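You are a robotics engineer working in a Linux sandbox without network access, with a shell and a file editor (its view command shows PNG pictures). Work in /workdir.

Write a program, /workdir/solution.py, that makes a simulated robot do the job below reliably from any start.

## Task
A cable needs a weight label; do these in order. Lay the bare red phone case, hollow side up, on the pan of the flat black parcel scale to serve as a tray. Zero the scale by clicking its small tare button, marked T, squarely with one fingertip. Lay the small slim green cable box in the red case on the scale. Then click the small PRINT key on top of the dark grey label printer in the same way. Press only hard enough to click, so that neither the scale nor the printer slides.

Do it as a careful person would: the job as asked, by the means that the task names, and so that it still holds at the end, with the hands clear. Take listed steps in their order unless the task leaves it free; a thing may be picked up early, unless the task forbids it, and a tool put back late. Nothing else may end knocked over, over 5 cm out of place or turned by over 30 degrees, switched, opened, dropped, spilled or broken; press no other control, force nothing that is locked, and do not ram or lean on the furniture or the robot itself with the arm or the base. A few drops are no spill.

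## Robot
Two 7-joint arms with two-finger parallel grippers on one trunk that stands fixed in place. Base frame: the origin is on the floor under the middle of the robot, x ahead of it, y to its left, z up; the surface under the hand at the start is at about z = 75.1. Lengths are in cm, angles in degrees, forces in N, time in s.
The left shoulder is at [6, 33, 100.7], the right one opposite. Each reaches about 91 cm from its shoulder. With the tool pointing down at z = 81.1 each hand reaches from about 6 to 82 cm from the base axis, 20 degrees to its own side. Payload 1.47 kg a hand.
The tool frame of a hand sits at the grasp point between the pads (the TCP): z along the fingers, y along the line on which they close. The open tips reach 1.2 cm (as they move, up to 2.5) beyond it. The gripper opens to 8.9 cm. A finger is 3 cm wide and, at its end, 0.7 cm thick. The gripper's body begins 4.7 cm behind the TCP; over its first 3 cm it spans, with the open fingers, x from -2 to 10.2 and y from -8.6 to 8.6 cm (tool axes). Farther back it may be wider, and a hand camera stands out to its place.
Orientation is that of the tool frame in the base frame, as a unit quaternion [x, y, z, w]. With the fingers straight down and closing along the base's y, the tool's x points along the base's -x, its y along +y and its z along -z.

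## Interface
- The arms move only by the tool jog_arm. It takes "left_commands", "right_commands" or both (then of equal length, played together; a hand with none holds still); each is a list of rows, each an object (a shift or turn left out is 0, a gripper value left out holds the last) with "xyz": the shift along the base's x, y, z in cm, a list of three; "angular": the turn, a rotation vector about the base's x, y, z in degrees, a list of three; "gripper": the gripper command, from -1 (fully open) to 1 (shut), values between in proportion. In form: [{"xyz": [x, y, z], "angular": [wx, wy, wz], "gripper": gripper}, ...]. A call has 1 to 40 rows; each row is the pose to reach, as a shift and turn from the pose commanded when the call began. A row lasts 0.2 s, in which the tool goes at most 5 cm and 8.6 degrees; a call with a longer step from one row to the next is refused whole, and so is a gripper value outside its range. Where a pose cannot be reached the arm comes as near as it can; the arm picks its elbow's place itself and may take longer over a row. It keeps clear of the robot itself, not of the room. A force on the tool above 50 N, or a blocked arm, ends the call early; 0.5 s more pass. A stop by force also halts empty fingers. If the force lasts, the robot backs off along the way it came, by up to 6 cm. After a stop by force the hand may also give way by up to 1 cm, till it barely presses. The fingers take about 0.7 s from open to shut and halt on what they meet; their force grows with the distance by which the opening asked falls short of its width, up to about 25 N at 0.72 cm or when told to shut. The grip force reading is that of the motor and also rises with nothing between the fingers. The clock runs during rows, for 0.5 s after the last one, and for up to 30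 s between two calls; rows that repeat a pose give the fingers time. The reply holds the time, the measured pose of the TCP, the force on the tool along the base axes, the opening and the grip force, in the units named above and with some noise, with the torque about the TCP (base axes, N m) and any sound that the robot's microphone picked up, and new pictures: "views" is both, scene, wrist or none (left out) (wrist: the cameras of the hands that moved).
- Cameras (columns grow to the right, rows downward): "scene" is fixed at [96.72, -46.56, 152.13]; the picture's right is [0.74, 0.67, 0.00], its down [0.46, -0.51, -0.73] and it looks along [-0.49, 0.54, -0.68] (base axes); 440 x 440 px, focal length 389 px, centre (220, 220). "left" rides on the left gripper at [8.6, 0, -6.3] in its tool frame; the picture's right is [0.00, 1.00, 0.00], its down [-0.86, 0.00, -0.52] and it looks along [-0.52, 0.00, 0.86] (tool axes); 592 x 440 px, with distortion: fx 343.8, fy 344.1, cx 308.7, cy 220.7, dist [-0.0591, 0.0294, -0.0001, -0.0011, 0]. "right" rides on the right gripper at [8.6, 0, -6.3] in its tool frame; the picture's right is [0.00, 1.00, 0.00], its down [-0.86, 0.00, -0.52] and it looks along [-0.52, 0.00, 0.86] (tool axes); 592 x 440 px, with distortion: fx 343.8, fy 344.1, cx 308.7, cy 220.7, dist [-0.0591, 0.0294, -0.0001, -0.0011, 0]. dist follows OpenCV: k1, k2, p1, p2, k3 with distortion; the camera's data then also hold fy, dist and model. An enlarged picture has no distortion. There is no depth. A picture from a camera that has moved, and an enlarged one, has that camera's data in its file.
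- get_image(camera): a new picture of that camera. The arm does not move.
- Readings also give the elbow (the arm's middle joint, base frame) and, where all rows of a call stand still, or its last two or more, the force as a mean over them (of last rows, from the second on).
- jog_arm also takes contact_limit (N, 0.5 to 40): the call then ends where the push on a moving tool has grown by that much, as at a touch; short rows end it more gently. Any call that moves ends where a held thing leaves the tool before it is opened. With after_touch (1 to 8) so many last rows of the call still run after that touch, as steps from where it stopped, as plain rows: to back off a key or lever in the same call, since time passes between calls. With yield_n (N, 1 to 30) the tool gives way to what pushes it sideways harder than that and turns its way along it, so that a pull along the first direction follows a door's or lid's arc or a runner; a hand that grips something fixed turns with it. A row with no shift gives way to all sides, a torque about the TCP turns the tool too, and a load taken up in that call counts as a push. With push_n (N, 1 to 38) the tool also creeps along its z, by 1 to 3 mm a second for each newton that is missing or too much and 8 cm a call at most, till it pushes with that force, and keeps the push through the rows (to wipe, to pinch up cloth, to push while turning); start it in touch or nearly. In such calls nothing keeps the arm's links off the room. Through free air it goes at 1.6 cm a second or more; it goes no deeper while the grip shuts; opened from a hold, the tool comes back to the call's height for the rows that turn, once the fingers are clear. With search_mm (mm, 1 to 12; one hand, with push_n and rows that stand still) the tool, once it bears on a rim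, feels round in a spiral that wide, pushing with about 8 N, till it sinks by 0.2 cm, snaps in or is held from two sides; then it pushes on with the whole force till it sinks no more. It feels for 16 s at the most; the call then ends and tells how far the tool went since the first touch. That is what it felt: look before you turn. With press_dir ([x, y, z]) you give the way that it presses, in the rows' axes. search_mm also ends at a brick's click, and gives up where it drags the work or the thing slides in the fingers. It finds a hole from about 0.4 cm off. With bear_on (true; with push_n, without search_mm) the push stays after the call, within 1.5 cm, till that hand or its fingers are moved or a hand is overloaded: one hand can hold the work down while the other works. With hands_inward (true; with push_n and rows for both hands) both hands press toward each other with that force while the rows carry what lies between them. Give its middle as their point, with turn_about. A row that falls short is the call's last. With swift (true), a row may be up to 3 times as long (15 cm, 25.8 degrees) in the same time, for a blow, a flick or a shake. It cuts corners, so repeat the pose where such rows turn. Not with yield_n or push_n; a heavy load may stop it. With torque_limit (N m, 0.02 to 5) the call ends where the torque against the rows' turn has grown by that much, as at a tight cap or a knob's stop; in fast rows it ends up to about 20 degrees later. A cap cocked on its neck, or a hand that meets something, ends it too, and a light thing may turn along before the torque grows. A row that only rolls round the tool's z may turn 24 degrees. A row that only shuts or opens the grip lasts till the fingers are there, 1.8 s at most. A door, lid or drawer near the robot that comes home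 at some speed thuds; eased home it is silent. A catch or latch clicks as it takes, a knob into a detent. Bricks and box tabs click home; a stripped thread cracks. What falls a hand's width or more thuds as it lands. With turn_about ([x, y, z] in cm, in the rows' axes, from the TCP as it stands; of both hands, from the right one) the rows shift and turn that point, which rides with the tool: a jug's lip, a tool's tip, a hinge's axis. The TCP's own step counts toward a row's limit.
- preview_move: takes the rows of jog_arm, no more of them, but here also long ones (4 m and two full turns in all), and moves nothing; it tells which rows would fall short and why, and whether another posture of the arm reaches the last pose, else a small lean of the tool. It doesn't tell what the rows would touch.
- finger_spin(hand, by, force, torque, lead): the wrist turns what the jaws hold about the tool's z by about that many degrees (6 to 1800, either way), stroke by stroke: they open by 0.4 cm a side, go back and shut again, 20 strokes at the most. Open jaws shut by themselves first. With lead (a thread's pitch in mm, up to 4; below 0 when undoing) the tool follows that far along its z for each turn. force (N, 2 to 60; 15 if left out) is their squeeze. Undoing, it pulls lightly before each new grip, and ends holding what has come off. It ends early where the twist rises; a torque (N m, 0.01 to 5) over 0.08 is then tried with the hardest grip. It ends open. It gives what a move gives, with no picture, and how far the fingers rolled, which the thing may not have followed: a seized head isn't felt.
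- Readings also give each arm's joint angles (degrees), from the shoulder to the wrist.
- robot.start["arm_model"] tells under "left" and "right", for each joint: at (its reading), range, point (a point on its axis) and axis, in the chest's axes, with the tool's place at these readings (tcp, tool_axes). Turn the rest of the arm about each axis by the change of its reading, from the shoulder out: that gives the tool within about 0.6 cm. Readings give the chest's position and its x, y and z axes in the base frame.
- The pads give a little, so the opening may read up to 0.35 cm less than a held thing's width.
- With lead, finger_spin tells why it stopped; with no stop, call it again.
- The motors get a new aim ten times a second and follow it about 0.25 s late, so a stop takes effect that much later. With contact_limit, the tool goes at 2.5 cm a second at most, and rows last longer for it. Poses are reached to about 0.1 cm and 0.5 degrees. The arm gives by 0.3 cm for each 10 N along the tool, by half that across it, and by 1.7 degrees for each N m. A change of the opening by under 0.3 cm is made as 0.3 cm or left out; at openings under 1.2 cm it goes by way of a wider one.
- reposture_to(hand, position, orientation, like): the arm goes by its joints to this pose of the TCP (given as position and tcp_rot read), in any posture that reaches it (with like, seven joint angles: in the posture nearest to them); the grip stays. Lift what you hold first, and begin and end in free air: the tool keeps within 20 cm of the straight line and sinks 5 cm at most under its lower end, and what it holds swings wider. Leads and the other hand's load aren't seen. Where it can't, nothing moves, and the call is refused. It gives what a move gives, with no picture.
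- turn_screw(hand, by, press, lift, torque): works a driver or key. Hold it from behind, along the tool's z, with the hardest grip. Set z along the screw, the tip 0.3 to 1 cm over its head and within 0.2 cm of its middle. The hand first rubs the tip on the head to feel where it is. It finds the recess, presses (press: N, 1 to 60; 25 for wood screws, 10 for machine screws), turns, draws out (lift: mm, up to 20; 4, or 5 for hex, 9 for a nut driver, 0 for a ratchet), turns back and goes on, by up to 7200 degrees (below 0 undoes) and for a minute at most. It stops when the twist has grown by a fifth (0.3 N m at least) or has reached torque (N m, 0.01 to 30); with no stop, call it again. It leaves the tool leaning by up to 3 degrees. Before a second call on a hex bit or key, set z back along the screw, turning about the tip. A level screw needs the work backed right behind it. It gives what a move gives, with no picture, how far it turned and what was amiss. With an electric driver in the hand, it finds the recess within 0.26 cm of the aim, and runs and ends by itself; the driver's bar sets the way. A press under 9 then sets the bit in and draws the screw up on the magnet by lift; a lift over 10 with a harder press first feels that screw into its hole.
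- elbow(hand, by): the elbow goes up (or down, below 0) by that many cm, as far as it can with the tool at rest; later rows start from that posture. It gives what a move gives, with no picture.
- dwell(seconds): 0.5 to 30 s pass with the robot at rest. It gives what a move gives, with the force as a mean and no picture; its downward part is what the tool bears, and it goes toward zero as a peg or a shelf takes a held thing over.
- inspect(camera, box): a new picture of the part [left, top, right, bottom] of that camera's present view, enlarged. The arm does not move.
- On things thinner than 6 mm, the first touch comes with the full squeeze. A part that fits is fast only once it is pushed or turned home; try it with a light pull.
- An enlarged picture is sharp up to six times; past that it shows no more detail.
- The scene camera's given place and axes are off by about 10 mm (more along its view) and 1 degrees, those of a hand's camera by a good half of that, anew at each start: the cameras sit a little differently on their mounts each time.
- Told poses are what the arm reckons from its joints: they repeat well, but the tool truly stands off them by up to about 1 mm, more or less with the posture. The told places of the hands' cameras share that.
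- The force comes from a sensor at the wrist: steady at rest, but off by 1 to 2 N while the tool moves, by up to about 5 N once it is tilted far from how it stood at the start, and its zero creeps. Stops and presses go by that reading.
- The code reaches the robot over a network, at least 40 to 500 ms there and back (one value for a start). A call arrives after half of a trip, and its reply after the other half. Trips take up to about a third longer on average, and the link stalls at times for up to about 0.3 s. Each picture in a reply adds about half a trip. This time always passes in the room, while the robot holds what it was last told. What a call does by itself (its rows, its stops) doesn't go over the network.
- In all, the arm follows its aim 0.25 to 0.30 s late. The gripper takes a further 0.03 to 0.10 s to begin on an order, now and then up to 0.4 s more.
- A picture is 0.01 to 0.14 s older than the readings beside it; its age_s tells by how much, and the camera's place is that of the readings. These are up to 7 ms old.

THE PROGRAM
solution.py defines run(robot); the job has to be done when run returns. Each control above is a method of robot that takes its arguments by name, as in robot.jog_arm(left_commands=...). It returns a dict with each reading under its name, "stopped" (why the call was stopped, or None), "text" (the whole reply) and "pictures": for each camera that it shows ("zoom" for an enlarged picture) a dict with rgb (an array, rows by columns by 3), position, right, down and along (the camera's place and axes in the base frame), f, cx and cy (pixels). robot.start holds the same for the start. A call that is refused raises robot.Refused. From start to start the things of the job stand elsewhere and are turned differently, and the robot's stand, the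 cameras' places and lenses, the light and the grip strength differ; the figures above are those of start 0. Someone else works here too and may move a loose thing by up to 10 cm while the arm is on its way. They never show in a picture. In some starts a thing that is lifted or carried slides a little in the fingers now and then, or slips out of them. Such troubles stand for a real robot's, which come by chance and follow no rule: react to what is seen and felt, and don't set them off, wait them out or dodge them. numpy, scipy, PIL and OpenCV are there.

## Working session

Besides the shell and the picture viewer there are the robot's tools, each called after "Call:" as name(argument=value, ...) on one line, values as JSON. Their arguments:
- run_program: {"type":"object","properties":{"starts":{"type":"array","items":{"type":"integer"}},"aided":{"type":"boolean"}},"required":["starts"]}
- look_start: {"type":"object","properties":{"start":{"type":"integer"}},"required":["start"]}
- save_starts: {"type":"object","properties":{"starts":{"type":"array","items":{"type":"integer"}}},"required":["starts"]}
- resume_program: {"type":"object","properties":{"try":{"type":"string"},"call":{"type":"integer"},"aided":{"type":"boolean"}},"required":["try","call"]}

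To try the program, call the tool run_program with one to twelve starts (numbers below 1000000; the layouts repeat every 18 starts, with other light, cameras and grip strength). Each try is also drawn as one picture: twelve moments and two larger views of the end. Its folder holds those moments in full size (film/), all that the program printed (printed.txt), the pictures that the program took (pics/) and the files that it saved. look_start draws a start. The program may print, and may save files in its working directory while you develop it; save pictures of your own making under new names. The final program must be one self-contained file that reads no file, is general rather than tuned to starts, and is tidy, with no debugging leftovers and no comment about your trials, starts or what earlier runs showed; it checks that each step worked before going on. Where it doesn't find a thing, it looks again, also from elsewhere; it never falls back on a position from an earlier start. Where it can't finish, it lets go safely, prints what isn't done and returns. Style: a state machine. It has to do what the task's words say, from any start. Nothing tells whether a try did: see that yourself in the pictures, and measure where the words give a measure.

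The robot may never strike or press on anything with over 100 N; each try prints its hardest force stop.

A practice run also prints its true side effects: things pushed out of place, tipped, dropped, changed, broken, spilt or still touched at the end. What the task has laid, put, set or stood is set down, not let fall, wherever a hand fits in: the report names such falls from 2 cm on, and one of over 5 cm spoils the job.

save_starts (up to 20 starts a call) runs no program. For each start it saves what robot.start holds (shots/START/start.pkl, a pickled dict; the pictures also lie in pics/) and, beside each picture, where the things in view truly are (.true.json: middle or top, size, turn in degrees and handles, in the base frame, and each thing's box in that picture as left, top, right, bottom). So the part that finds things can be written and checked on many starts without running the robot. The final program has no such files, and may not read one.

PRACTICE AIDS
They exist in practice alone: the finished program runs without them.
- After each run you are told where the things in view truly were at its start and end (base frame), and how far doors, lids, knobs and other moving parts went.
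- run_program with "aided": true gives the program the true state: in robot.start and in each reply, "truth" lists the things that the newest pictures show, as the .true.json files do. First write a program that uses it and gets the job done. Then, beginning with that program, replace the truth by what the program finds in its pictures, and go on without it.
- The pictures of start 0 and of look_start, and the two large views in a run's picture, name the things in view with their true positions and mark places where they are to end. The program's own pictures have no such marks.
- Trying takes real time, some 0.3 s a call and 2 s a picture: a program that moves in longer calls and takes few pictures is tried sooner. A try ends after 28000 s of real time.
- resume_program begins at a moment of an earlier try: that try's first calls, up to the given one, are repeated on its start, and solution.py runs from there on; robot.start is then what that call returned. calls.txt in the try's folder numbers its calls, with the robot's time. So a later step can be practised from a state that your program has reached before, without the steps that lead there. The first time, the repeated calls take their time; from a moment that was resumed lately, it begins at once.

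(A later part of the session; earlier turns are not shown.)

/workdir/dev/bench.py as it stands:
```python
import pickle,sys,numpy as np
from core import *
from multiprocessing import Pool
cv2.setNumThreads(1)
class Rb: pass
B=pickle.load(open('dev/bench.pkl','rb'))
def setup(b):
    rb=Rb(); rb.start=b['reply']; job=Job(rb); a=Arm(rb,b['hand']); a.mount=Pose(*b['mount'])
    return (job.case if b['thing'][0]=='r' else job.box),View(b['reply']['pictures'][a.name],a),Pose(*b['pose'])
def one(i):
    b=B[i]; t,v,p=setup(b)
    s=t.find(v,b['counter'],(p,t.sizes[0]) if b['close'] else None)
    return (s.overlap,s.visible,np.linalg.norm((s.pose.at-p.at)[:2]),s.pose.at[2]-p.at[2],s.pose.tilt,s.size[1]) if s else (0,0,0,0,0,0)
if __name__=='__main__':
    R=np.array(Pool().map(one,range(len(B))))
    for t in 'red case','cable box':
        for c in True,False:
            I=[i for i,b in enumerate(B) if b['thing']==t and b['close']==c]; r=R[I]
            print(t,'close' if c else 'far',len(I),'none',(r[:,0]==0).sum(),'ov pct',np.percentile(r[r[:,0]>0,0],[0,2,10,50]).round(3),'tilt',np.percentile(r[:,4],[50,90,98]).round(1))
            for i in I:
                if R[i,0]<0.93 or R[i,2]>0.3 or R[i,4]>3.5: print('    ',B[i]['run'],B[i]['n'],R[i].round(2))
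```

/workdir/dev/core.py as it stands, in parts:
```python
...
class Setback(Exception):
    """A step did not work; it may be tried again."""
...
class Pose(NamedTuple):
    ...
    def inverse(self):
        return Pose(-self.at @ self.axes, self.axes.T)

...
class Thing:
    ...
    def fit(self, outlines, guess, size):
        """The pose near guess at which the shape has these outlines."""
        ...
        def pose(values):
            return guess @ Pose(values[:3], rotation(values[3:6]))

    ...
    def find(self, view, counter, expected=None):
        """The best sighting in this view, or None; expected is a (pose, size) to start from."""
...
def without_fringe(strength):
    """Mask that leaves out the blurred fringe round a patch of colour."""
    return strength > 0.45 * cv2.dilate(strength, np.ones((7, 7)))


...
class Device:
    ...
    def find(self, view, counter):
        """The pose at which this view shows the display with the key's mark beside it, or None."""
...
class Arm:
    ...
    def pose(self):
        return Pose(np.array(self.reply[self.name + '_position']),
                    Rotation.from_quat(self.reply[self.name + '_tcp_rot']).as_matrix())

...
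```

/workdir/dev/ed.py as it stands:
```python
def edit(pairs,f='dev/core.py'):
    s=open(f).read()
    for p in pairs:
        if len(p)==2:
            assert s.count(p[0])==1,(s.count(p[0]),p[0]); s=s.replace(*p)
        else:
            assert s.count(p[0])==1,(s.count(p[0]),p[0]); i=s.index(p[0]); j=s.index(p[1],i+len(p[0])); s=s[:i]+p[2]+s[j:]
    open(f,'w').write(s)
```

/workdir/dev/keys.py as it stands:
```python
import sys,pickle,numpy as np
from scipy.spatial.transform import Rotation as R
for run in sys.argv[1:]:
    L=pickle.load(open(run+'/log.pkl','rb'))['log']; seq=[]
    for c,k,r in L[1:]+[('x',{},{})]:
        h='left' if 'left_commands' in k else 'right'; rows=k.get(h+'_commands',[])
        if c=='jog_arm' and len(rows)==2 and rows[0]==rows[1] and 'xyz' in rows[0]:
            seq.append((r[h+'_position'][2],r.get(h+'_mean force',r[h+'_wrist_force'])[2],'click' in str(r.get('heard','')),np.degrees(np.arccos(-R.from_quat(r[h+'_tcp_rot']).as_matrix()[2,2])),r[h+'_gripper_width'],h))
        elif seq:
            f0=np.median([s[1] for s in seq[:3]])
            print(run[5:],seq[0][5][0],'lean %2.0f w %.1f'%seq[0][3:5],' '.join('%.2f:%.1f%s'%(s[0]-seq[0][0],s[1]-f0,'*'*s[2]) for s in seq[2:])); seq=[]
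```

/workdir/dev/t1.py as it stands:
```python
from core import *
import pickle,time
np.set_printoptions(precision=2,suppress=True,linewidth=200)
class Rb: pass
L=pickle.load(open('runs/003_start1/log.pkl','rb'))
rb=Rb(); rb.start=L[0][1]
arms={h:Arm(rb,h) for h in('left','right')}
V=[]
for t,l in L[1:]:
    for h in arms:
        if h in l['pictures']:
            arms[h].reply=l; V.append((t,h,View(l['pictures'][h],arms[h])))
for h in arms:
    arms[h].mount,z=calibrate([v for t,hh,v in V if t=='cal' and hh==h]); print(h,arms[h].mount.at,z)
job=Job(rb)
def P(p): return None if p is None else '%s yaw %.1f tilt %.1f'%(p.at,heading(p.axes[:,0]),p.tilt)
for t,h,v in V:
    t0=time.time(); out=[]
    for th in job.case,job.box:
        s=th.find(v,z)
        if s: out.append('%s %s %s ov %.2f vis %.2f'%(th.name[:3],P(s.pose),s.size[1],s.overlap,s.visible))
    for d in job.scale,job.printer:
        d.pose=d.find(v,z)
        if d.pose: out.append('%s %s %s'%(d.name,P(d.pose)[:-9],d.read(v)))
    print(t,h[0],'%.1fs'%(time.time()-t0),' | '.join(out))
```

```bash
cd /workdir && grep -n "nudge_down(0.3)" dev/core.py; cat > dev/e.py <<'EOF'
from ed import edit
edit([
("def green_masks(rgb):","# ---------------------------------------------------------------- scale and printer",
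'''def green_masks(rgb):
    """Wide and strict masks of green, each with the strong yellowish green that teal never shows."""
    red, green, blue = cv2.split(rgb)
    excess = green - blue
    greenish = (green - red > 0.05 * green + 4) & (excess > 20) & without_fringe(excess)
    strong = greenish & (excess > 0.4 * green) & (green - red > 0.15 * green)
    return [(greenish & (excess > share * green + 8), strong) for share in (0.1, 0.3)]


'''),
("    GRIP_PLACES = (0, 0.2, -0.2, 0.35, -0.35)     # tried in turn where the fingers find no room\n",
 "    GRIP_PLACES = (0, 0, 0.2, -0.2, 0.35, -0.35)     # along a thing, try by try\n"),
("self.taps, self.blocked = Counter(), Counter()","self.taps, self.reaches = Counter(), Counter()"),
("            self.blocked[thing] += 1\n",""),
("""        share = self.GRIP_PLACES[self.blocked[thing] % len(self.GRIP_PLACES)]
""","""        share = self.GRIP_PLACES[self.reaches[thing] % len(self.GRIP_PLACES)]
        self.reaches[thing] += 1
"""),
("""        if thing is self.box and self.box_home is None:
""","""        self.reaches[thing] = 0
        if thing is self.box and self.box_home is None:
"""),
("""        seen = thing.find(view, self.counter, (before.pose, before.size))
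""","        outlines = before.outlines","""        seen = thing.find(view, self.counter, (before.pose, before.size)) or thing.find(view, self.counter)
        if not seen:
            return
        offset = before.pose.inverse() @ seen.pose
        if np.linalg.norm(offset.at[:2]) + abs(offset.axes[1, 0]) * before.size[0] / 2 > 1.0:
            thing.seen = seen
            raise Setback(f'the {thing.name} is not where it was')
"""),
("""        pose = thing.fit(outlines, seen.pose, seen.size)
        thing.seen = seen._replace(""","""        pose = thing.fit(outlines, before.pose, before.size)
        thing.seen = before._replace("""),
("MAX_VISITS = 9","MAX_VISITS = 12"),
])
EOF
python3 dev/e.py && OMP_NUM_THREADS=1 python3 dev/bench.py; sed -n '/-> LAY_BOX/,/-> CHECK_PRINT/p' runs/006_start23/trace.txt | cut -c1-170 | sed -E 's/\[(-?[0-9]+, ){6}-?[0-9]+\] //' | head -22
```

```text
1018:            arm.nudge_down(0.3)    # the rest of the key's travel
red case close 119 none 0 ov pct [0.986 0.988 0.99  0.993] tilt [0.5 1.2 1.8]
     007_start35 46 [0.99 0.99 0.01 0.04 7.57 8.  ]
red case far 104 none 0 ov pct [0.972 0.974 0.978 0.985] tilt [0.5 1.4 2. ]
     007_start35 43 [0.98 1.   0.   0.   7.85 8.  ]
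cable box close 122 none 0 ov pct [0.829 0.95  0.966 0.988] tilt [0.6 1.1 1.5]
     006_start23 80 [ 0.99  0.87  0.   -0.    7.53  3.  ]
     006_start23 82 [0.99 0.87 0.02 0.01 7.57 3.  ]
     007_start50 76 [ 0.86  0.84  0.07 -0.09  0.7   3.  ]
     007_start50 98 [ 0.83  0.84  0.05 -0.15  0.26  3.  ]
cable box far 58 none 0 ov pct [0.941 0.954 0.97  0.981] tilt [0.5 1.4 2.6]
     007_start42 99 [ 0.96  1.   38.35 -2.17  1.92  3.  ]
STATE TAKE_BOX -> LAY_BOX
   79 jog l t 156.9 [36.87, 39.97, 82.11] F [-0.3, -0.3, 0.1] w 3.13 11.0    
   80 jog l t 158.2 [36.86, 39.99, 82.09] F [-0.2, -0.2, -0.4] w 3.13 10.8 PIC   
 find cable box [37.19 40.01 78.95] yaw 90.7 tilt 7.5 (9.8, 3.0, 1.8) ov 0.99 vis 0.87
 hold [0.   0.   2.95] yaw 180.0 tilt 0.0
   81 jog l t 164.2 [48.37, -16.74, 81.97] F [0.2, 0.4, -0.8] w 3.13 11.5    
   82 jog l t 165.4 [48.32, -16.8, 82.08] F [-0.3, 0.0, -0.4] w 3.13 11.2 PIC   
 find cable box [ 48.69 -16.78  78.92] yaw 85.5 tilt 7.5 (9.8, 3.0, 1.8) ov 0.99 vis 0.87
 hold [-0.04  0.    3.16] yaw 180.0 tilt 0.4
   83 jog l t 166.9 [48.33, -16.83, 81.5] F [-0.2, -0.2, -0.4] w 3.13 10.3    
   84 jog l t 170.8 [48.33, -16.91, 80.31] F [0.2, -0.3, 0.4] w 3.13 10.8  CL stopped in row 14 (left hand): the force on the tool changed 
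   85 jog l t 172.6 [48.33, -16.91, 80.31] F [-0.2, 0.0, -0.1] w 4.64 0.0    
   86 jog l t 174.5 [48.35, -16.91, 87.25] F [-0.6, 0.2, 0.0] w 4.64 0.0    
STATE LAY_BOX -> CHECK_BOX
   87 rep l t 176.7 [45.71, -13.7, 94.38] F [-0.3, -1.0, -1.2] w 4.64 0.0    
   88 jog l t 178.7 [45.74, -13.73, 94.36] F [-0.2, -1.2, -1.1] w 8.83 0.0    
   89 jog l t 179.9 [45.74, -13.73, 94.36] F [-0.1, -0.9, -1.2] w 8.83 0.2 PIC   
 find cable box [ 48.39 -16.85  77.04] yaw 85.0 tilt 0.7 (9.8, 3.0, 1.8) ov 0.98 vis 1.00
 find red case [ 48.21 -17.03  76.93] yaw 85.0 tilt 0.8 (16.4, 8.0, 1.1) ov 0.99 vis 1.00
 find scale None
   90 rep l t 181.5 [42.74, -13.75, 94.33] F [0.0, -0.5, -0.9] w 8.83 0.0    
   91 jog l t 182.8 [42.74, -13.79, 94.34] F [0.0, -1.0, -0.8] w 8.83 0.0 PIC   
```

```bash
cd /workdir && cat dev/core.py dev/wrap.py > solution.py && python3 -c "import solution" && python3 dev/t1.py | cut -c1-170 | head -14
```

```text
left [ 0.08  0.29 -0.49] 74.1656410500371
right [ 0.   -0.18 -0.11] 74.06622929227203
cal r 0.1s scale [ 33.22 -14.22  76.12] yaw -92.6 zero
cal r 0.1s red [29.36 15.12 74.12] yaw 63.1 tilt 2.6 8.0 ov 0.99 vis 1.00 | cab [33.44 34.1  73.79] yaw 169.9 tilt 1.4 3.0 ov 0.99 vis 0.67
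cal r 0.1s 
cal r 0.2s red [29.01 16.51 73.41] yaw 65.0 tilt 1.8 8.0 ov 0.97 vis 0.45 | cab [33.1  35.37 73.3 ] yaw 170.2 tilt 0.4 3.0 ov 0.96 vis 0.62 | scale [ 33.22 -14.17  76.12]
cal r 0.0s 
cal l 0.2s red [29.18 15.31 73.93] yaw 63.5 tilt 2.0 8.0 ov 0.99 vis 1.00 | cab [33.23 34.25 73.2 ] yaw 174.4 tilt 4.0 1.8 ov 0.89 vis 0.54
cal l 0.1s red [29.31 15.11 74.22] yaw 63.8 tilt 3.0 8.0 ov 0.99 vis 1.00 | cab [33.31 34.06 73.75] yaw 170.5 tilt 0.3 3.0 ov 0.99 vis 0.55 | scale [ 33.22 -14.22  76.12]
cal l 0.1s printer [83.25  5.75 82.52] yaw -92.2 empty
cal l 0.1s red [29.16 14.97 73.83] yaw 63.8 tilt 0.7 8.0 ov 0.99 vis 1.00 | cab [33.28 33.79 73.88] yaw 171.0 tilt 0.3 3.0 ov 0.97 vis 0.67
cal l 0.2s cab [33.28 33.76 73.72] yaw 171.1 tilt 0.9 3.0 ov 0.96 vis 1.00
lookA l 0.1s red [29.33 15.17 73.95] yaw 63.6 tilt 0.2 8.0 ov 0.99 vis 1.00 | cab [33.33 33.73 74.16] yaw 171.0 tilt 2.7 3.0 ov 0.97 vis 1.00
lookB l 0.1s red [29.32 15.18 73.98] yaw 63.6 tilt 0.2 8.0 ov 0.99 vis 1.00
```

Call:
run_program(starts=[1001,1002,1003,1004,1005,1006,1007,1008,1009,1010,1011,1012])

```text
start 1001: the program ran to its end; ended at 230 s after 114 calls; force stops 0; side effects: none; picture: runs/010_start1001/film.png
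truly, at the start (base frame, cm): bare phone case middle [37.8, 33.0, 74.7], turned -179.0 degrees; parcel scale pan top [48.5, -3.5, 75.9], turned -83.0 degrees; parcel scale tare button middle [38.8, -10.1, 76.1], slid to -0.0 (shut 0.0, open 0.2); cable box middle [22.3, 51.3, 75.0], turned -121.0 degrees; red phone case top [37.8, 33.0, 74.3], turned -179.0 degrees; print key middle [85.3, 17.1, 82.4], slid to -0.0 (shut 0.0, open 0.2); bare phone case middle [54.3, 39.5, 74.7], turned -79.0 degrees; bare phone case middle [53.2, 48.9, 74.7], turned -85.0 degrees; parcel scale middle [46.7, -3.7, 75.0], turned -83.0 degrees; sealer time dial middle [64.0, 52.7, 77.5], turned to -45.0 degrees (shut -45.0, open 45.0); empty yellow-topped sleeve middle [58.2, 27.3, 74.3]; sealer arm middle [79.7, 54.5, 89.3], turned to -20.0 degrees (shut -20.0, open 0.0); packed phone case middle [60.0, 14.4, 74.7], turned -83.0 degrees; screen glass middle [62.1, -15.0, 75.1], turned -83.0 degrees; customer phone middle [62.1, -15.0, 74.6], turned -83.0 degrees; desk charger middle [58.3, 70.1, 75.9], turned -83.0 degrees
truly, at the end (base frame, cm): bare phone case middle [48.4, -3.4, 76.5], turned -174.0 degrees; parcel scale pan top [48.5, -3.5, 75.9], turned -83.0 degrees; parcel scale tare button middle [38.8, -10.1, 76.1], slid to -0.0 (shut 0.0, open 0.2); cable box middle [48.5, -3.4, 77.0], turned -174.0 degrees; red phone case top [48.4, -3.4, 76.1], turned -174.0 degrees; print key middle [85.3, 17.1, 82.4], slid to -0.0 (shut 0.0, open 0.2); bare phone case middle [53.2, 48.9, 74.7], turned -85.0 degrees
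truly, parts that move: parcel scale tare button slides from 0 (shut) to 2 (open) mm: -0 at the start, -0 to 2 on the way, -0 at the end; print key slides from 0 (shut) to 2 (open) mm: -0 at the start, -0 to 1.5 on the way, -0 at the end; sealer time dial turns from -45 (shut) to 45 (open) degrees: -45 at the start, -45 to -45 on the way, -45 at the end; sealer arm turns from -20 (shut) to 0 (open) degrees: -20 at the start, -20 to -20 on the way, -20 at the end; curing lamp start key slides from 0 (shut) to 2 (open) mm: -0 at the start, -0 to -0 on the way, -0 at the end; curing lamp drawer slides from 0 (shut) to 175 (open) mm: 0 at the start, 0 to 0 on the way, 0 at the end; label printer lid turns from 0 (shut) to 105 (open) degrees: -0 at the start, -0 to -0 on the way, -0 at the end
Done: the cable is weighed and its label printed.

start 1002: the program ran to its end; ended at 187 s after 113 calls; force stops 0; side effects: none; picture: runs/010_start1002/film.png
truly, at the start (base frame, cm): bare phone case middle [37.1, 12.9, 74.6], turned 79.0 degrees; parcel scale pan top [48.1, -6.9, 75.8], turned -90.0 degrees; parcel scale tare button middle [37.8, -12.5, 76.0], slid to -0.0 (shut 0.0, open 0.2); cable box middle [29.9, 48.1, 74.9], turned 163.0 degrees; red phone case top [37.1, 12.9, 74.2], turned 79.0 degrees; print key middle [87.0, 9.5, 82.3], slid to -0.0 (shut 0.0, open 0.2); bare phone case middle [58.6, 35.1, 74.6], turned -86.0 degrees; empty yellow-topped sleeve middle [61.1, 22.7, 74.2]; parcel scale middle [46.3, -6.9, 74.9], turned -90.0 degrees; bare phone case middle [58.6, 44.6, 74.6], turned -92.0 degrees; packed phone case middle [61.5, 9.7, 74.6], turned -90.0 degrees; sealer time dial middle [69.8, 47.2, 77.4], turned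 to -45.0 degrees (shut -45.0, open 45.0); screen glass middle [60.4, -19.8, 75.0], turned -90.0 degrees; customer phone middle [60.4, -19.8, 74.5], turned -90.0 degrees
truly, at the end (base frame, cm): bare phone case middle [48.0, -6.4, 76.4], turned 1.0 degrees; parcel scale pan top [48.1, -6.9, 75.8], turned -90.0 degrees; parcel scale tare button middle [37.8, -12.5, 76.0], slid to -0.0 (shut 0.0, open 0.2); cable box middle [48.0, -6.3, 76.9], turned 1.0 degrees; red phone case top [48.0, -6.4, 76.0], turned 1.0 degrees; print key middle [87.0, 9.5, 82.3], slid to -0.0 (shut 0.0, open 0.2)
truly, parts that move: parcel scale tare button slides from 0 (shut) to 2 (open) mm: -0 at the start, -0 to 2 on the way, -0 at the end; print key slides from 0 (shut) to 2 (open) mm: -0 at the start, -0 to 1.5 on the way, -0 at the end; sealer time dial turns from -45 (shut) to 45 (open) degrees: -45 at the start, -45 to -45 on the way, -45 at the end; curing lamp start key slides from 0 (shut) to 2 (open) mm: -0 at the start, -0 to -0 on the way, -0 at the end; curing lamp drawer slides from 0 (shut) to 175 (open) mm: 0 at the start, 0 to 0 on the way, 0 at the end; label printer lid turns from 0 (shut) to 105 (open) degrees: -0 at the start, -0 to -0 on the way, -0 at the end; sealer arm turns from -20 (shut) to 0 (open) degrees: -20 at the start, -20 to -20 on the way, -20 at the end
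Done: the cable is weighed and its label printed.

start 1003: the program ran to its end; ended at 177 s after 110 calls; force stops 0; side effects: none; picture: runs/010_start1003/film.png
truly, at the start (base frame, cm): bare phone case middle [36.8, 14.2, 75.0], turned 37.0 degrees; parcel scale pan top [45.9, -7.2, 76.3], turned -88.0 degrees; parcel scale tare button middle [35.8, -13.1, 76.4], slid to -0.0 (shut 0.0, open 0.2); cable box middle [28.3, 48.1, 75.4], turned 58.0 degrees; red phone case top [36.8, 14.2, 74.7], turned 37.0 degrees; print key middle [84.1, 10.7, 82.7], slid to -0.0 (shut 0.0, open 0.2); parcel scale middle [44.1, -7.2, 75.4], turned -88.0 degrees; screen glass middle [58.7, -19.6, 75.5], turned -88.0 degrees; customer phone middle [58.7, -19.6, 74.9], turned -88.0 degrees; bare phone case middle [54.8, 35.2, 75.0], turned -84.0 degrees; packed phone case middle [58.7, 9.9, 75.1], turned -88.0 degrees; bare phone case middle [54.4, 44.7, 75.0], turned -90.0 degrees; sponge middle [58.2, -32.7, 76.1]; empty yellow-topped sleeve middle [57.8, 22.9, 74.6]; sealer time dial middle [65.5, 47.7, 77.9], turned to -45.0 degrees (shut -45.0, open 45.0); curing lamp start key middle [81.7, -7.8, 80.7], slid to -0.0 (shut 0.0, open 0.2)
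truly, at the end (base frame, cm): bare phone case middle [45.8, -7.1, 76.8], turned 2.0 degrees; parcel scale pan top [45.9, -7.2, 76.3], turned -88.0 degrees; parcel scale tare button middle [35.8, -13.1, 76.4], slid to -0.0 (shut 0.0, open 0.2); cable box middle [45.8, -7.3, 77.4], turned 3.0 degrees; red phone case top [45.8, -7.1, 76.5], turned 2.0 degrees; print key middle [84.1, 10.7, 82.7], slid to -0.0 (shut 0.0, open 0.2); bare phone case middle [54.4, 44.7, 75.0], turned -90.0 degrees
truly, parts that move: parcel scale tare button slides from 0 (shut) to 2 (open) mm: -0 at the start, -0 to 1.9 on the way, -0 at the end; print key slides from 0 (shut) to 2 (open) mm: -0 at the start, -0 to 1.5 on the way, -0 at the end; sealer time dial turns from -45 (shut) to 45 (open) degrees: -45 at the start, -45 to -45 on the way, -45 at the end; curing lamp start key slides from 0 (shut) to 2 (open) mm: -0 at the start, -0 to -0 on the way, -0 at the end; curing lamp drawer slides from 0 (shut) to 175 (open) mm: 0 at the start, 0 to 0 on the way, 0 at the end; label printer lid turns from 0 (shut) to 105 (open) degrees: -0 at the start, -0 to -0 on the way, -0 at the end; sealer arm turns from -20 (shut) to 0 (open) degrees: -20 at the start, -20 to -20 on the way, -20 at the end
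Done: the cable is weighed and its label printed.

start 1004: the program ran to its end; ended at 175 s after 107 calls; force stops 0; side effects: none; picture: runs/010_start1004/film.png
truly, at the start (base frame, cm): bare phone case middle [34.4, -5.3, 76.1], turned 172.0 degrees; parcel scale pan top [46.8, -23.7, 77.3], turned -89.0 degrees; parcel scale tare button middle [36.6, -29.4, 77.5], slid to -0.0 (shut 0.0, open 0.2); cable box middle [23.6, 15.0, 76.4], turned -3.0 degrees; red phone case top [34.4, -5.3, 75.7], turned 172.0 degrees; print key middle [85.4, -6.7, 83.8], slid to -0.0 (shut 0.0, open 0.2); empty yellow-topped sleeve middle [59.4, 6.0, 75.7]; bare phone case middle [56.7, 18.5, 76.1], turned -85.0 degrees; screen glass middle [59.3, -36.5, 76.5], turned -89.0 degrees; customer phone middle [59.3, -36.5, 76.0], turned -89.0 degrees; sponge middle [58.6, -49.5, 77.2]; parcel scale middle [45.0, -23.8, 76.4], turned -89.0 degrees; packed phone case middle [59.9, -6.9, 76.1], turned -89.0 degrees; bare phone case middle [56.5, 28.0, 76.1], turned -91.0 degrees; sealer time dial middle [67.6, 30.7, 78.9], turned to -45.0 degrees (shut -45.0, open 45.0); curing lamp start key middle [82.6, -25.2, 81.8], slid to -0.0 (shut 0.0, open 0.2)
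truly, at the end (base frame, cm): bare phone case middle [46.9, -23.6, 77.9], turned -179.0 degrees; parcel scale pan top [46.8, -23.7, 77.3], turned -89.0 degrees; parcel scale tare button middle [36.6, -29.4, 77.5], slid to -0.0 (shut 0.0, open 0.2); cable box middle [46.9, -23.6, 78.4], turned 1.0 degrees; red phone case top [46.9, -23.6, 77.5], turned -179.0 degrees; print key middle [85.4, -6.7, 83.8], slid to -0.0 (shut 0.0, open 0.2); sponge middle [58.6, -49.5, 77.2]
truly, parts that move: parcel scale tare button slides from 0 (shut) to 2 (open) mm: -0 at the start, -0 to 2 on the way, -0 at the end; print key slides from 0 (shut) to 2 (open) mm: -0 at the start, -0 to 1.5 on the way, -0 at the end; sealer time dial turns from -45 (shut) to 45 (open) degrees: -45 at the start, -45 to -45 on the way, -45 at the end; curing lamp start key slides from 0 (shut) to 2 (open) mm: -0 at the start, -0 to -0 on the way, -0 at the end; label printer lid turns from 0 (shut) to 105 (open) degrees: -0 at the start, -0 to -0 on the way, -0 at the end; curing lamp drawer slides from 0 (shut) to 175 (open) mm: 0 at the start, 0 to 0 on the way, 0 at the end; sealer arm turns from -20 (shut) to 0 (open) degrees: -20 at the start, -20 to -20 on the way, -20 at the end
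Done: the cable is weighed and its label printed.

start 1005: the program ran to its end; ended at 237 s after 144 calls; force stops 0; side effects: none; picture: runs/010_start1005/film.png
truly, at the start (base frame, cm): bare phone case middle [36.6, 14.8, 75.9], turned 136.0 degrees; parcel scale pan top [45.6, -8.2, 77.1], turned -91.0 degrees; parcel scale tare button middle [35.2, -13.5, 77.2], slid to -0.0 (shut 0.0, open 0.2); cable box middle [39.1, 33.4, 76.2], turned 20.0 degrees; red phone case top [36.6, 14.8, 75.5], turned 136.0 degrees; print key middle [84.8, 7.3, 83.5], slid to -0.0 (shut 0.0, open 0.2); parcel scale middle [43.8, -8.2, 76.2], turned -91.0 degrees; screen glass middle [57.6, -21.4, 76.3], turned -91.0 degrees; empty yellow-topped sleeve middle [59.3, 21.0, 75.4]; bare phone case middle [57.1, 33.6, 75.9], turned -87.0 degrees; customer phone middle [57.6, -21.4, 75.8], turned -91.0 degrees; packed phone case middle [59.4, 8.0, 75.9], turned -91.0 degrees; bare phone case middle [57.3, 43.1, 75.9], turned -93.0 degrees; sponge middle [56.4, -34.4, 76.9]; curing lamp start key middle [81.3, -11.1, 81.5], slid to -0.0 (shut 0.0, open 0.2)
truly, at the end (base frame, cm): bare phone case middle [45.4, -7.8, 77.7], turned 179.0 degrees; parcel scale pan top [45.6, -8.2, 77.1], turned -91.0 degrees; parcel scale tare button middle [35.2, -13.5, 77.2], slid to -0.0 (shut 0.0, open 0.2); cable box middle [45.3, -7.8, 78.2], turned -1.0 degrees; red phone case top [45.4, -7.8, 77.3], turned 179.0 degrees; print key middle [84.8, 7.3, 83.5], slid to -0.0 (shut 0.0, open 0.2)
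truly, parts that move: parcel scale tare button slides from 0 (shut) to 2 (open) mm: -0 at the start, -0 to 2 on the way, -0 at the end; print key slides from 0 (shut) to 2 (open) mm: -0 at the start, -0 to 1.5 on the way, -0 at the end; curing lamp start key slides from 0 (shut) to 2 (open) mm: -0 at the start, -0 to -0 on the way, -0 at the end; curing lamp drawer slides from 0 (shut) to 175 (open) mm: 0 at the start, 0 to 0 on the way, 0 at the end; label printer lid turns from 0 (shut) to 105 (open) degrees: -0 at the start, -0 to -0 on the way, -0 at the end; sealer time dial turns from -45 (shut) to 45 (open) degrees: -45 at the start, -45 to -45 on the way, -45 at the end
Done: the cable is weighed and its label printed.

start 1006: the program ran to its end; ended at 182 s after 119 calls; force stops 0; side effects: none; picture: runs/010_start1006/film.png
truly, at the start (base frame, cm): bare phone case middle [28.0, 13.2, 75.5], turned -132.0 degrees; parcel scale pan top [43.4, -9.2, 76.7], turned -91.0 degrees; cable box middle [30.6, 48.8, 75.8], turned 67.0 degrees; red phone case top [28.0, 13.2, 75.1], turned -132.0 degrees; print key middle [82.5, 6.5, 83.2], slid to -0.0 (shut 0.0, open 0.2); parcel scale middle [41.6, -9.1, 75.8], turned -91.0 degrees; bare phone case middle [54.7, 32.7, 75.5], turned -87.0 degrees; screen glass middle [55.4, -22.3, 75.9], turned -91.0 degrees; bare phone case middle [54.8, 42.2, 75.5], turned -93.0 degrees; customer phone middle [55.4, -22.3, 75.4], turned -91.0 degrees; packed phone case middle [57.0, 7.1, 75.5], turned -91.0 degrees; empty yellow-topped sleeve middle [56.9, 20.1, 75.1]; sealer time dial middle [66.0, 44.5, 78.3], turned to -45.0 degrees (shut -45.0, open 45.0); sponge middle [54.2, -35.3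, 76.5]; curing lamp start key middle [79.0, -11.9, 81.2], slid to -0.0 (shut 0.0, open 0.2); sealer arm middle [81.8, 44.3, 90.1], turned to -20.0 degrees (shut -20.0, open 0.0)
truly, at the end (base frame, cm): bare phone case middle [43.4, -9.2, 77.3], turned 179.0 degrees; parcel scale pan top [43.4, -9.2, 76.7], turned -91.0 degrees; parcel scale tare button middle [32.9, -14.5, 76.8], slid to -0.0 (shut 0.0, open 0.2); cable box middle [43.5, -9.0, 77.8], turned -1.0 degrees; red phone case top [43.4, -9.2, 76.9], turned 179.0 degrees; print key middle [82.5, 6.5, 83.2], slid to -0.0 (shut 0.0, open 0.2)
truly, parts that move: print key slides from 0 (shut) to 2 (open) mm: -0 at the start, -0 to 1.5 on the way, -0 at the end; sealer time dial turns from -45 (shut) to 45 (open) degrees: -45 at the start, -45 to -45 on the way, -45 at the end; curing lamp start key slides from 0 (shut) to 2 (open) mm: -0 at the start, -0 to -0 on the way, -0 at the end; sealer arm turns from -20 (shut) to 0 (open) degrees: -20 at the start, -20 to -20 on the way, -20 at the end; parcel scale tare button slides from 0 (shut) to 2 (open) mm: -0 at the start, -0 to 2 on the way, -0 at the end; curing lamp drawer slides from 0 (shut) to 175 (open) mm: 0 at the start, 0 to 0 on the way, 0 at the end; label printer lid turns from 0 (shut) to 105 (open) degrees: -0 at the start, -0 to -0 on the way, -0 at the end
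Done: the cable is weighed and its label printed.

start 1007: the program ran to its end; ended at 183 s after 119 calls; force stops 0; side effects: none; picture: runs/010_start1007/film.png
truly, at the start (base frame, cm): bare phone case middle [37.7, 9.2, 75.5], turned -173.0 degrees; parcel scale pan top [45.8, -11.4, 76.7], turned -89.0 degrees; parcel scale tare button middle [35.5, -17.1, 76.8], slid to -0.0 (shut 0.0, open 0.2); cable box middle [27.7, 22.0, 75.8], turned -161.0 degrees; red phone case top [37.7, 9.2, 75.1], turned -173.0 degrees; print key middle [84.4, 5.5, 83.2], slid to -0.0 (shut 0.0, open 0.2); empty yellow-topped sleeve middle [58.4, 18.3, 75.1]; packed phone case middle [59.0, 5.3, 75.5], turned -89.0 degrees; bare phone case middle [55.8, 30.8, 75.5], turned -85.0 degrees; parcel scale middle [44.0, -11.4, 75.8], turned -89.0 degrees; bare phone case middle [55.6, 40.3, 75.5], turned -91.0 degrees; screen glass middle [58.2, -24.2, 75.9], turned -89.0 degrees; sealer time dial middle [66.8, 43.0, 78.3], turned to -45.0 degrees (shut -45.0, open 45.0); customer phone middle [58.2, -24.2, 75.4], turned -89.0 degrees
truly, at the end (base frame, cm): bare phone case middle [45.9, -11.0, 77.3], turned -179.0 degrees; parcel scale pan top [45.8, -11.4, 76.7], turned -89.0 degrees; parcel scale tare button middle [35.5, -17.1, 76.8], slid to -0.0 (shut 0.0, open 0.2); cable box middle [45.8, -11.1, 77.8], turned -179.0 degrees; red phone case top [45.9, -11.0, 76.9], turned -179.0 degrees; print key middle [84.4, 5.5, 83.2], slid to -0.0 (shut 0.0, open 0.2)
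truly, parts that move: parcel scale tare button slides from 0 (shut) to 2 (open) mm: -0 at the start, -0 to 2 on the way, -0 at the end; print key slides from 0 (shut) to 2 (open) mm: -0 at the start, -0 to 1.5 on the way, -0 at the end; sealer time dial turns from -45 (shut) to 45 (open) degrees: -45 at the start, -45 to -45 on the way, -45 at the end; curing lamp start key slides from 0 (shut) to 2 (open) mm: -0 at the start, -0 to -0 on the way, -0 at the end; curing lamp drawer slides from 0 (shut) to 175 (open) mm: 0 at the start, 0 to 0 on the way, 0 at the end; label printer lid turns from 0 (shut) to 105 (open) degrees: -0 at the start, -0 to -0 on the way, -0 at the end
Done: the cable is weighed and its label printed.

start 1008: the program ran to its end; ended at 206 s after 124 calls; force stops 0; side effects: none; picture: runs/010_start1008/film.png
truly, at the start (base frame, cm): bare phone case middle [33.0, 12.7, 76.1], turned -147.0 degrees; parcel scale pan top [48.4, -11.5, 77.4], turned -96.0 degrees; parcel scale tare button middle [37.4, -15.8, 77.5], slid to -0.0 (shut 0.0, open 0.2); cable box middle [47.2, 13.3, 76.5], turned -18.0 degrees; red phone case top [33.0, 12.7, 75.8], turned -147.0 degrees; print key middle [88.8, 0.3, 83.8], slid to -0.0 (shut 0.0, open 0.2); parcel scale middle [46.6, -11.3, 76.5], turned -96.0 degrees; screen glass middle [59.1, -25.8, 76.6], turned -96.0 degrees; customer phone middle [59.1, -25.8, 76.0], turned -96.0 degrees; sponge middle [56.6, -38.6, 77.2]; packed phone case middle [63.6, 3.4, 76.2], turned -96.0 degrees; empty yellow-topped sleeve middle [64.7, 16.3, 75.7]; bare phone case middle [63.7, 29.0, 76.1], turned -92.0 degrees; curing lamp start key middle [83.6, -17.7, 81.8], slid to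 -0.0 (shut 0.0, open 0.2)
truly, at the end (base frame, cm): bare phone case middle [48.4, -11.3, 77.9], turned 174.0 degrees; parcel scale pan top [48.4, -11.5, 77.4], turned -96.0 degrees; parcel scale tare button middle [37.4, -15.8, 77.5], slid to -0.0 (shut 0.0, open 0.2); cable box middle [48.4, -11.3, 78.5], turned -6.0 degrees; red phone case top [48.4, -11.3, 77.6], turned 174.0 degrees; print key middle [88.8, 0.3, 83.8], slid to -0.0 (shut 0.0, open 0.2)
truly, parts that move: parcel scale tare button slides from 0 (shut) to 2 (open) mm: -0 at the start, -0 to 2 on the way, -0 at the end; print key slides from 0 (shut) to 2 (open) mm: -0 at the start, -0 to 1.5 on the way, -0 at the end; curing lamp start key slides from 0 (shut) to 2 (open) mm: -0 at the start, -0 to -0 on the way, -0 at the end; curing lamp drawer slides from 0 (shut) to 175 (open) mm: 0 at the start, 0 to 0 on the way, 0 at the end; label printer lid turns from 0 (shut) to 105 (open) degrees: -0 at the start, -0 to -0 on the way, -0 at the end; sealer time dial turns from -45 (shut) to 45 (open) degrees: -45 at the start, -45 to -45 on the way, -45 at the end; sealer arm turns from -20 (shut) to 0 (open) degrees: -20 at the start, -20 to -20 on the way, -20 at the end
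Done: the cable is weighed and its label printed.

start 1009: the program ran to its end; ended at 214 s after 119 calls; force stops 0; side effects: none; picture: runs/010_start1009/film.png
truly, at the start (base frame, cm): bare phone case middle [29.4, 15.2, 75.5], turned 154.0 degrees; parcel scale pan top [43.8, -9.1, 76.7], turned -92.0 degrees; parcel scale tare button middle [33.2, -14.2, 76.8], slid to -0.0 (shut 0.0, open 0.2); cable box middle [33.4, 33.8, 75.8], turned 81.0 degrees; red phone case top [29.4, 15.2, 75.1], turned 154.0 degrees; print key middle [83.3, 5.8, 83.2], slid to -0.0 (shut 0.0, open 0.2); parcel scale middle [42.0, -9.0, 75.8], turned -92.0 degrees; screen glass middle [55.6, -22.5, 75.9], turned -92.0 degrees; customer phone middle [55.6, -22.5, 75.4], turned -92.0 degrees; sponge middle [54.1, -35.4, 76.5]; packed phone case middle [57.8, 7.0, 75.5], turned -92.0 degrees; bare phone case middle [56.0, 32.5, 75.5], turned -88.0 degrees; empty yellow-topped sleeve middle [58.0, 20.0, 75.1]; bare phone case middle [56.3, 42.0, 75.5], turned -94.0 degrees; curing lamp start key middle [79.4, -12.5, 81.2], slid to -0.0 (shut 0.0, open 0.2)
truly, at the end (base frame, cm): bare phone case middle [43.8, -9.0, 77.3], turned 178.0 degrees; parcel scale pan top [43.8, -9.1, 76.7], turned -92.0 degrees; parcel scale tare button middle [33.2, -14.2, 76.8], slid to -0.0 (shut 0.0, open 0.2); cable box middle [43.9, -9.0, 77.8], turned -1.0 degrees; red phone case top [43.8, -9.0, 76.9], turned 178.0 degrees; print key middle [83.3, 5.8, 83.2], slid to -0.0 (shut 0.0, open 0.2)
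truly, parts that move: parcel scale tare button slides from 0 (shut) to 2 (open) mm: -0 at the start, -0 to 2 on the way, -0 at the end; print key slides from 0 (shut) to 2 (open) mm: -0 at the start, -0 to 1.5 on the way, -0 at the end; curing lamp start key slides from 0 (shut) to 2 (open) mm: -0 at the start, -0 to -0 on the way, -0 at the end; curing lamp drawer slides from 0 (shut) to 175 (open) mm: 0 at the start, 0 to 0 on the way, 0 at the end; label printer lid turns from 0 (shut) to 105 (open) degrees: -0 at the start, -0 to -0 on the way, -0 at the end; sealer time dial turns from -45 (shut) to 45 (open) degrees: -45 at the start, -45 to -45 on the way, -45 at the end; sealer arm turns from -20 (shut) to 0 (open) degrees: -20 at the start, -20 to -20 on the way, -20 at the end
Done: the cable is weighed and its label printed.

start 1010: the program ran to its end; ended at 261 s after 130 calls; force stops 0; side effects: none; picture: runs/010_start1010/film.png
truly, at the start (base frame, cm): bare phone case middle [40.0, 7.1, 75.8], turned 60.0 degrees; parcel scale pan top [47.8, -16.0, 77.1], turned -95.0 degrees; parcel scale tare button middle [36.9, -20.6, 77.2], slid to -0.0 (shut 0.0, open 0.2); cable box middle [41.6, 23.4, 76.2], turned -1.0 degrees; red phone case top [40.0, 7.1, 75.5], turned 60.0 degrees; print key middle [87.9, -3.2, 83.5], slid to -0.0 (shut 0.0, open 0.2); parcel scale middle [46.0, -15.8, 76.2], turned -95.0 degrees; screen glass middle [58.8, -30.0, 76.3], turned -95.0 degrees; customer phone middle [58.8, -30.0, 75.7], turned -95.0 degrees; sponge middle [56.7, -42.8, 76.9]; packed phone case middle [62.6, -0.7, 75.9], turned -95.0 degrees; empty yellow-topped sleeve middle [63.4, 12.3, 75.4]; bare phone case middle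 [62.0, 24.9, 75.8], turned -91.0 degrees
truly, at the end (base frame, cm): bare phone case middle [47.8, -15.7, 77.6], turned -5.0 degrees; parcel scale pan top [47.8, -16.0, 77.1], turned -95.0 degrees; parcel scale tare button middle [36.9, -20.6, 77.2], slid to -0.0 (shut 0.0, open 0.2); cable box middle [47.8, -15.9, 78.2], turned -5.0 degrees; red phone case top [47.8, -15.7, 77.3], turned -5.0 degrees; print key middle [87.9, -3.2, 83.5], slid to -0.0 (shut 0.0, open 0.2); sponge middle [56.7, -42.8, 76.9]
truly, parts that move: parcel scale tare button slides from 0 (shut) to 2 (open) mm: -0 at the start, -0 to 1.8 on the way, -0 at the end; print key slides from 0 (shut) to 2 (open) mm: -0 at the start, -0 to 1.5 on the way, -0 at the end; curing lamp start key slides from 0 (shut) to 2 (open) mm: -0 at the start, -0 to -0 on the way, -0 at the end; curing lamp drawer slides from 0 (shut) to 175 (open) mm: 0 at the start, 0 to 0 on the way, 0 at the end; label printer lid turns from 0 (shut) to 105 (open) degrees: -0 at the start, -0 to -0 on the way, -0 at the end; sealer arm turns from -20 (shut) to 0 (open) degrees: -20 at the start, -20 to -20 on the way, -20 at the end; sealer time dial turns from -45 (shut) to 45 (open) degrees: -45 at the start, -45 to -45 on the way, -45 at the end
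TAKE_CASE: the red case is not where it was
Done: the cable is weighed and its label printed.

start 1011: the program ran to its end; ended at 182 s after 119 calls; force stops 0; side effects: none; picture: runs/010_start1011/film.png
truly, at the start (base frame, cm): bare phone case middle [38.3, 9.6, 74.8], turned -151.0 degrees; parcel scale pan top [44.9, -10.3, 76.1], turned -92.0 degrees; parcel scale tare button middle [34.3, -15.4, 76.2], slid to -0.0 (shut 0.0, open 0.2); cable box middle [40.1, 26.3, 75.2], turned -25.0 degrees; red phone case top [38.3, 9.6, 74.5], turned -151.0 degrees; print key middle [84.5, 4.2, 82.5], slid to -0.0 (shut 0.0, open 0.2); parcel scale middle [43.1, -10.2, 75.2], turned -92.0 degrees; screen glass middle [56.6, -23.8, 75.3], turned -92.0 degrees; customer phone middle [56.6, -23.8, 74.8], turned -92.0 degrees; packed phone case middle [59.1, 5.6, 74.9], turned -92.0 degrees; sponge middle [55.0, -36.8, 75.9]; bare phone case middle [57.4, 31.2, 74.8], turned -88.0 degrees; empty yellow-topped sleeve middle [59.3, 18.6, 74.4]; curing lamp start key middle [80.5, -14.1, 80.5], slid to -0.0 (shut 0.0, open 0.2); bare phone case middle [57.8, 40.7, 74.8], turned -94.0 degrees
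truly, at the end (base frame, cm): bare phone case middle [44.9, -10.0, 76.6], turned 178.0 degrees; parcel scale pan top [44.9, -10.3, 76.1], turned -92.0 degrees; parcel scale tare button middle [34.3, -15.4, 76.2], slid to -0.0 (shut 0.0, open 0.2); cable box middle [44.8, -10.1, 77.2], turned -2.0 degrees; red phone case top [44.9, -10.0, 76.3], turned 178.0 degrees; print key middle [84.5, 4.2, 82.5], slid to -0.0 (shut 0.0, open 0.2)
truly, parts that move: parcel scale tare button slides from 0 (shut) to 2 (open) mm: -0 at the start, -0 to 2 on the way, -0 at the end; print key slides from 0 (shut) to 2 (open) mm: -0 at the start, -0 to 1.5 on the way, -0 at the end; curing lamp start key slides from 0 (shut) to 2 (open) mm: -0 at the start, -0 to -0 on the way, -0 at the end; curing lamp drawer slides from 0 (shut) to 175 (open) mm: 0 at the start, 0 to 0 on the way, 0 at the end; label printer lid turns from 0 (shut) to 105 (open) degrees: -0 at the start, -0 to -0 on the way, -0 at the end; sealer arm turns from -20 (shut) to 0 (open) degrees: -20 at the start, -20 to -20 on the way, -20 at the end; sealer time dial turns from -45 (shut) to 45 (open) degrees: -45 at the start, -45 to -45 on the way, -45 at the end
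Done: the cable is weighed and its label printed.

start 1012: the program ran to its end; ended at 168 s after 113 calls; force stops 0; side effects: none; picture: runs/010_start1012/film.png
truly, at the start (base frame, cm): bare phone case middle [27.4, 15.9, 76.4], turned -17.0 degrees; parcel scale pan top [46.9, -3.2, 77.6], turned -86.0 degrees; parcel scale tare button middle [36.9, -9.4, 77.7], slid to -0.0 (shut 0.0, open 0.2); cable box middle [27.1, 32.1, 76.7], turned -14.0 degrees; red phone case top [27.4, 15.9, 76.0], turned -17.0 degrees; print key middle [84.5, 15.7, 84.1], slid to -0.0 (shut 0.0, open 0.2); parcel scale middle [45.1, -3.3, 76.7], turned -86.0 degrees; screen glass middle [59.9, -15.3, 76.8], turned -86.0 degrees; customer phone middle [59.9, -15.3, 76.3], turned -86.0 degrees; packed phone case middle [59.1, 14.2, 76.4], turned -86.0 degrees; sponge middle [59.9, -28.4, 77.4]; bare phone case middle [54.6, 39.4, 76.4], turned -82.0 degrees; empty yellow-topped sleeve middle [57.9, 27.1, 76.0]
truly, at the end (base frame, cm): bare phone case middle [46.7, -3.3, 78.2], turned 4.0 degrees; parcel scale pan top [46.9, -3.2, 77.6], turned -86.0 degrees; parcel scale tare button middle [36.9, -9.4, 77.7], slid to -0.0 (shut 0.0, open 0.2); cable box middle [46.7, -3.3, 78.7], turned 4.0 degrees; red phone case top [46.7, -3.3, 77.8], turned 4.0 degrees; print key middle [84.5, 15.7, 84.1], slid to -0.0 (shut 0.0, open 0.2); bare phone case middle [53.9, 48.9, 76.4], turned -88.0 degrees
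truly, parts that move: parcel scale tare button slides from 0 (shut) to 2 (open) mm: -0 at the start, -0 to 2 on the way, -0 at the end; print key slides from 0 (shut) to 2 (open) mm: -0 at the start, -0 to 1.5 on the way, -0 at the end; curing lamp start key slides from 0 (shut) to 2 (open) mm: -0 at the start, -0 to -0 on the way, -0 at the end; curing lamp drawer slides from 0 (shut) to 175 (open) mm: 0 at the start, 0 to 0 on the way, 0 at the end; label printer lid turns from 0 (shut) to 105 (open) degrees: -0 at the start, -0 to -0 on the way, -0 at the end; sealer arm turns from -20 (shut) to 0 (open) degrees: -20 at the start, -20 to -20 on the way, -20 at the end; sealer time dial turns from -45 (shut) to 45 (open) degrees: -45 at the start, -45 to -45 on the way, -45 at the end
Done: the cable is weighed and its label printed.
```

```bash
cd /workdir && python3 dev/keys.py runs/010_* 2>/dev/null | awk '{print $1,$2,$4,$(NF-1),$NF}' | paste - - ; sed -n '/SURVEYED/,/-> CHECK_PRINT/p' runs/010_start1005/trace.txt | grep -E "STATE|find (red|cab)|hold|CL|REFUS" | cut -c1-150 | sed -E 's/\[(-?[0-9]+, ){6}-?[0-9]+\] //'; grep -c REFUSED runs/010_*/trace.txt | tr '\n' ' '
```

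```text
010_start1001 l 0 -0.65:2.1* -0.78:4.7	010_start1001 l 12 -0.66:2.1* -0.76:3.9
010_start1002 l 0 -0.70:2.0* -0.83:4.7	010_start1002 l 20 -0.55:1.3* -0.68:2.5
010_start1003 l 0 -0.72:2.7* -0.88:4.3	010_start1003 l 12 -0.70:2.1* -0.82:3.6
010_start1004 r 0 -0.71:2.5* -0.87:4.4	010_start1004 r 18 -0.68:3.2* -0.80:4.4
010_start1005 r 0 -0.65:2.7* -0.86:4.5	010_start1005 l 18 -0.71:3.5* -0.84:4.9
010_start1006 r 0 -0.71:2.2* -0.90:4.5	010_start1006 l 12 -0.65:3.2* -0.76:4.4
010_start1007 r 0 -0.83:2.8* -0.99:4.7	010_start1007 l 18 -0.68:2.2* -0.81:3.6
010_start1008 r 0 -0.78:3.5* -0.97:5.7	010_start1008 r 36 -0.71:1.8* -0.74:3.5
010_start1009 r 0 -0.66:2.6* -0.90:5.4	010_start1009 l 14 -0.63:3.4* -0.76:4.7
010_start1010 r 0 -0.61:2.9* -0.80:4.8	010_start1010 r 28 -0.72:3.1* -0.75:5.0
010_start1011 r 0 -0.65:2.2* -0.84:4.1	010_start1011 l 18 -0.72:3.1* -0.86:4.4
010_start1012 l 0 -0.71:2.6* -0.88:4.8	010_start1012 l 12 -0.69:1.7* -0.78:3.6
 find red case [36.46 14.65 75.11] yaw 45.7 tilt 0.7 (16.4, 8.0, 1.1) ov 0.99 vis 1.00
 find red case [36.58 14.74 75.17] yaw 45.7 tilt 0.5 (16.4, 8.0, 1.1) ov 0.99 vis 1.00
 find red case [36.59 14.72 75.19] yaw 45.8 tilt 0.3 (16.4, 8.0, 1.1) ov 0.99 vis 1.00
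   35 jog r t 64.8 [36.57, 14.78, 77.11] F [0.0, 0.0, -0.3] w 8.89 0.2  CL  
 find red case [36.58 14.71 75.17] yaw 45.8 tilt 0.5 (16.4, 8.0, 1.1) ov 1.00 vis 0.97
STATE TAKE_CASE -> LAY_CASE
 find red case [36.54 14.67 79.11] yaw 45.7 tilt 0.7 (16.4, 8.0, 1.1) ov 0.99 vis 0.94
 hold [0.   0.   1.81] yaw 0.0 tilt 0.0
 find red case [45.38 -8.05 79.01] yaw 89.2 tilt 0.7 (16.4, 8.0, 1.1) ov 0.99 vis 0.96
 hold [0.   0.   1.81] yaw 0.0 tilt 0.0
   43 jog r t 78.9 [45.38, -8.0, 78.93] F [-0.1, -0.1, 0.2] w 8.0 18.7  CL stopped in row 15 (right hand): the force on 
STATE LAY_CASE -> CHECK_CASE
 find red case [45.4  -7.95 76.69] yaw 89.1 tilt 0.3 (16.4, 8.0, 1.1) ov 0.98 vis 1.00
STATE CHECK_CASE -> PRESS_TARE
STATE PRESS_TARE -> CHECK_TARE
 find red case [45.4  -7.99 76.87] yaw 89.2 tilt 0.5 (16.4, 8.0, 1.1) ov 0.98 vis 1.00
STATE CHECK_TARE -> TAKE_BOX
 find cable box [39.01 33.35 75.3 ] yaw 109.5 tilt 0.2 (9.8, 3.0, 1.8) ov 0.98 vis 1.00
 find cable box [39.03 33.47 75.  ] yaw 109.7 tilt 0.3 (9.8, 3.0, 1.8) ov 0.97 vis 1.00
 find cable box [39.07 33.43 75.11] yaw 109.6 tilt 0.3 (9.8, 3.0, 1.8) ov 0.98 vis 1.00
   82 jog l t 135.7 [39.02, 33.29, 78.23] F [0.0, 0.0, 0.2] w 4.56 0.0  CL  
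 find cable box None
 find cable box None
STATE TAKE_BOX -> LAY_BOX
 find cable box None
 hold [0.   0.   2.95] yaw 180.0 tilt 0.0
 find cable box None
 hold [0.   0.   2.95] yaw 180.0 tilt 0.0
   90 jog l t 150.8 [45.45, -7.97, 80.33] F [-0.1, -0.1, 1.3] w 2.96 12.2  CL stopped in row 14 (left hand): the force
STATE LAY_BOX -> CHECK_BOX
 find cable box [45.59 -2.9  77.8 ] yaw 89.0 tilt 3.3 (9.8, 3.0, 1.8) ov 0.98 vis 1.00
 find red case [45.26 -7.88 76.78] yaw 89.2 tilt 0.4 (16.4, 8.0, 1.1) ov 0.98 vis 1.00
STATE CHECK_BOX -> TAKE_BOX
 find cable box [45.59 -2.9  77.8 ] yaw 89.0 tilt 3.3 (9.8, 3.0, 1.8) ov 0.98 vis 1.00
 find cable box [45.69 -2.83 77.71] yaw 89.3 tilt 7.9 (9.8, 3.0, 1.8) ov 0.98 vis 1.00
 find cable box [45.73 -2.79 77.86] yaw 89.3 tilt 7.3 (9.8, 3.0, 1.8) ov 0.99 vis 1.00
   105 jog r t 176.3 [45.67, -3.25, 80.63] F [0.2, -0.2, 0.1] w 4.64 0.1  CL  
 find cable box [45.72 -2.83 77.77] yaw 89.2 tilt 6.9 (9.8, 3.0, 1.8) ov 0.99 vis 1.00
STATE TAKE_BOX -> LAY_BOX
 find cable box [45.69 -2.92 79.14] yaw 89.3 tilt 0.8 (9.8, 3.0, 1.8) ov 0.99 vis 0.82
 hold [0.   0.   2.95] yaw 0.0 tilt 0.0
 find cable box [45.25 -7.96 79.13] yaw 89.3 tilt 0.8 (9.8, 3.0, 1.8) ov 0.99 vis 0.82
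 hold [0.   0.   2.95] yaw 0.0 tilt 0.0
   113 jog r t 188.2 [45.27, -7.89, 80.15] F [0.1, -0.2, 0.3] w 2.96 10.5  CL stopped in row 16 (right hand): the force o
STATE LAY_BOX -> CHECK_BOX
 find cable box [45.25 -7.79 77.11] yaw 89.0 tilt 0.6 (9.8, 3.0, 1.8) ov 0.97 vis 1.00
 find red case [45.38 -7.81 76.8 ] yaw 89.2 tilt 0.6 (16.4, 8.0, 1.1) ov 0.98 vis 1.00
STATE CHECK_BOX -> CHECK_PRINT
runs/010_start1001/trace.txt:0 runs/010_start1002/trace.txt:0 runs/010_start1003/trace.txt:0 runs/010_start1004/trace.txt:0 runs/010_start1005/trace.txt:0 runs/010_start1006/trace.txt:0 runs/010_start1007/trace.txt:0 runs/010_start1008/trace.txt:0 runs/010_start1009/trace.txt:0 runs/010_start1010/trace.txt:0 runs/010_start1011/trace.txt:0 runs/010_start1012/trace.txt:0 
```

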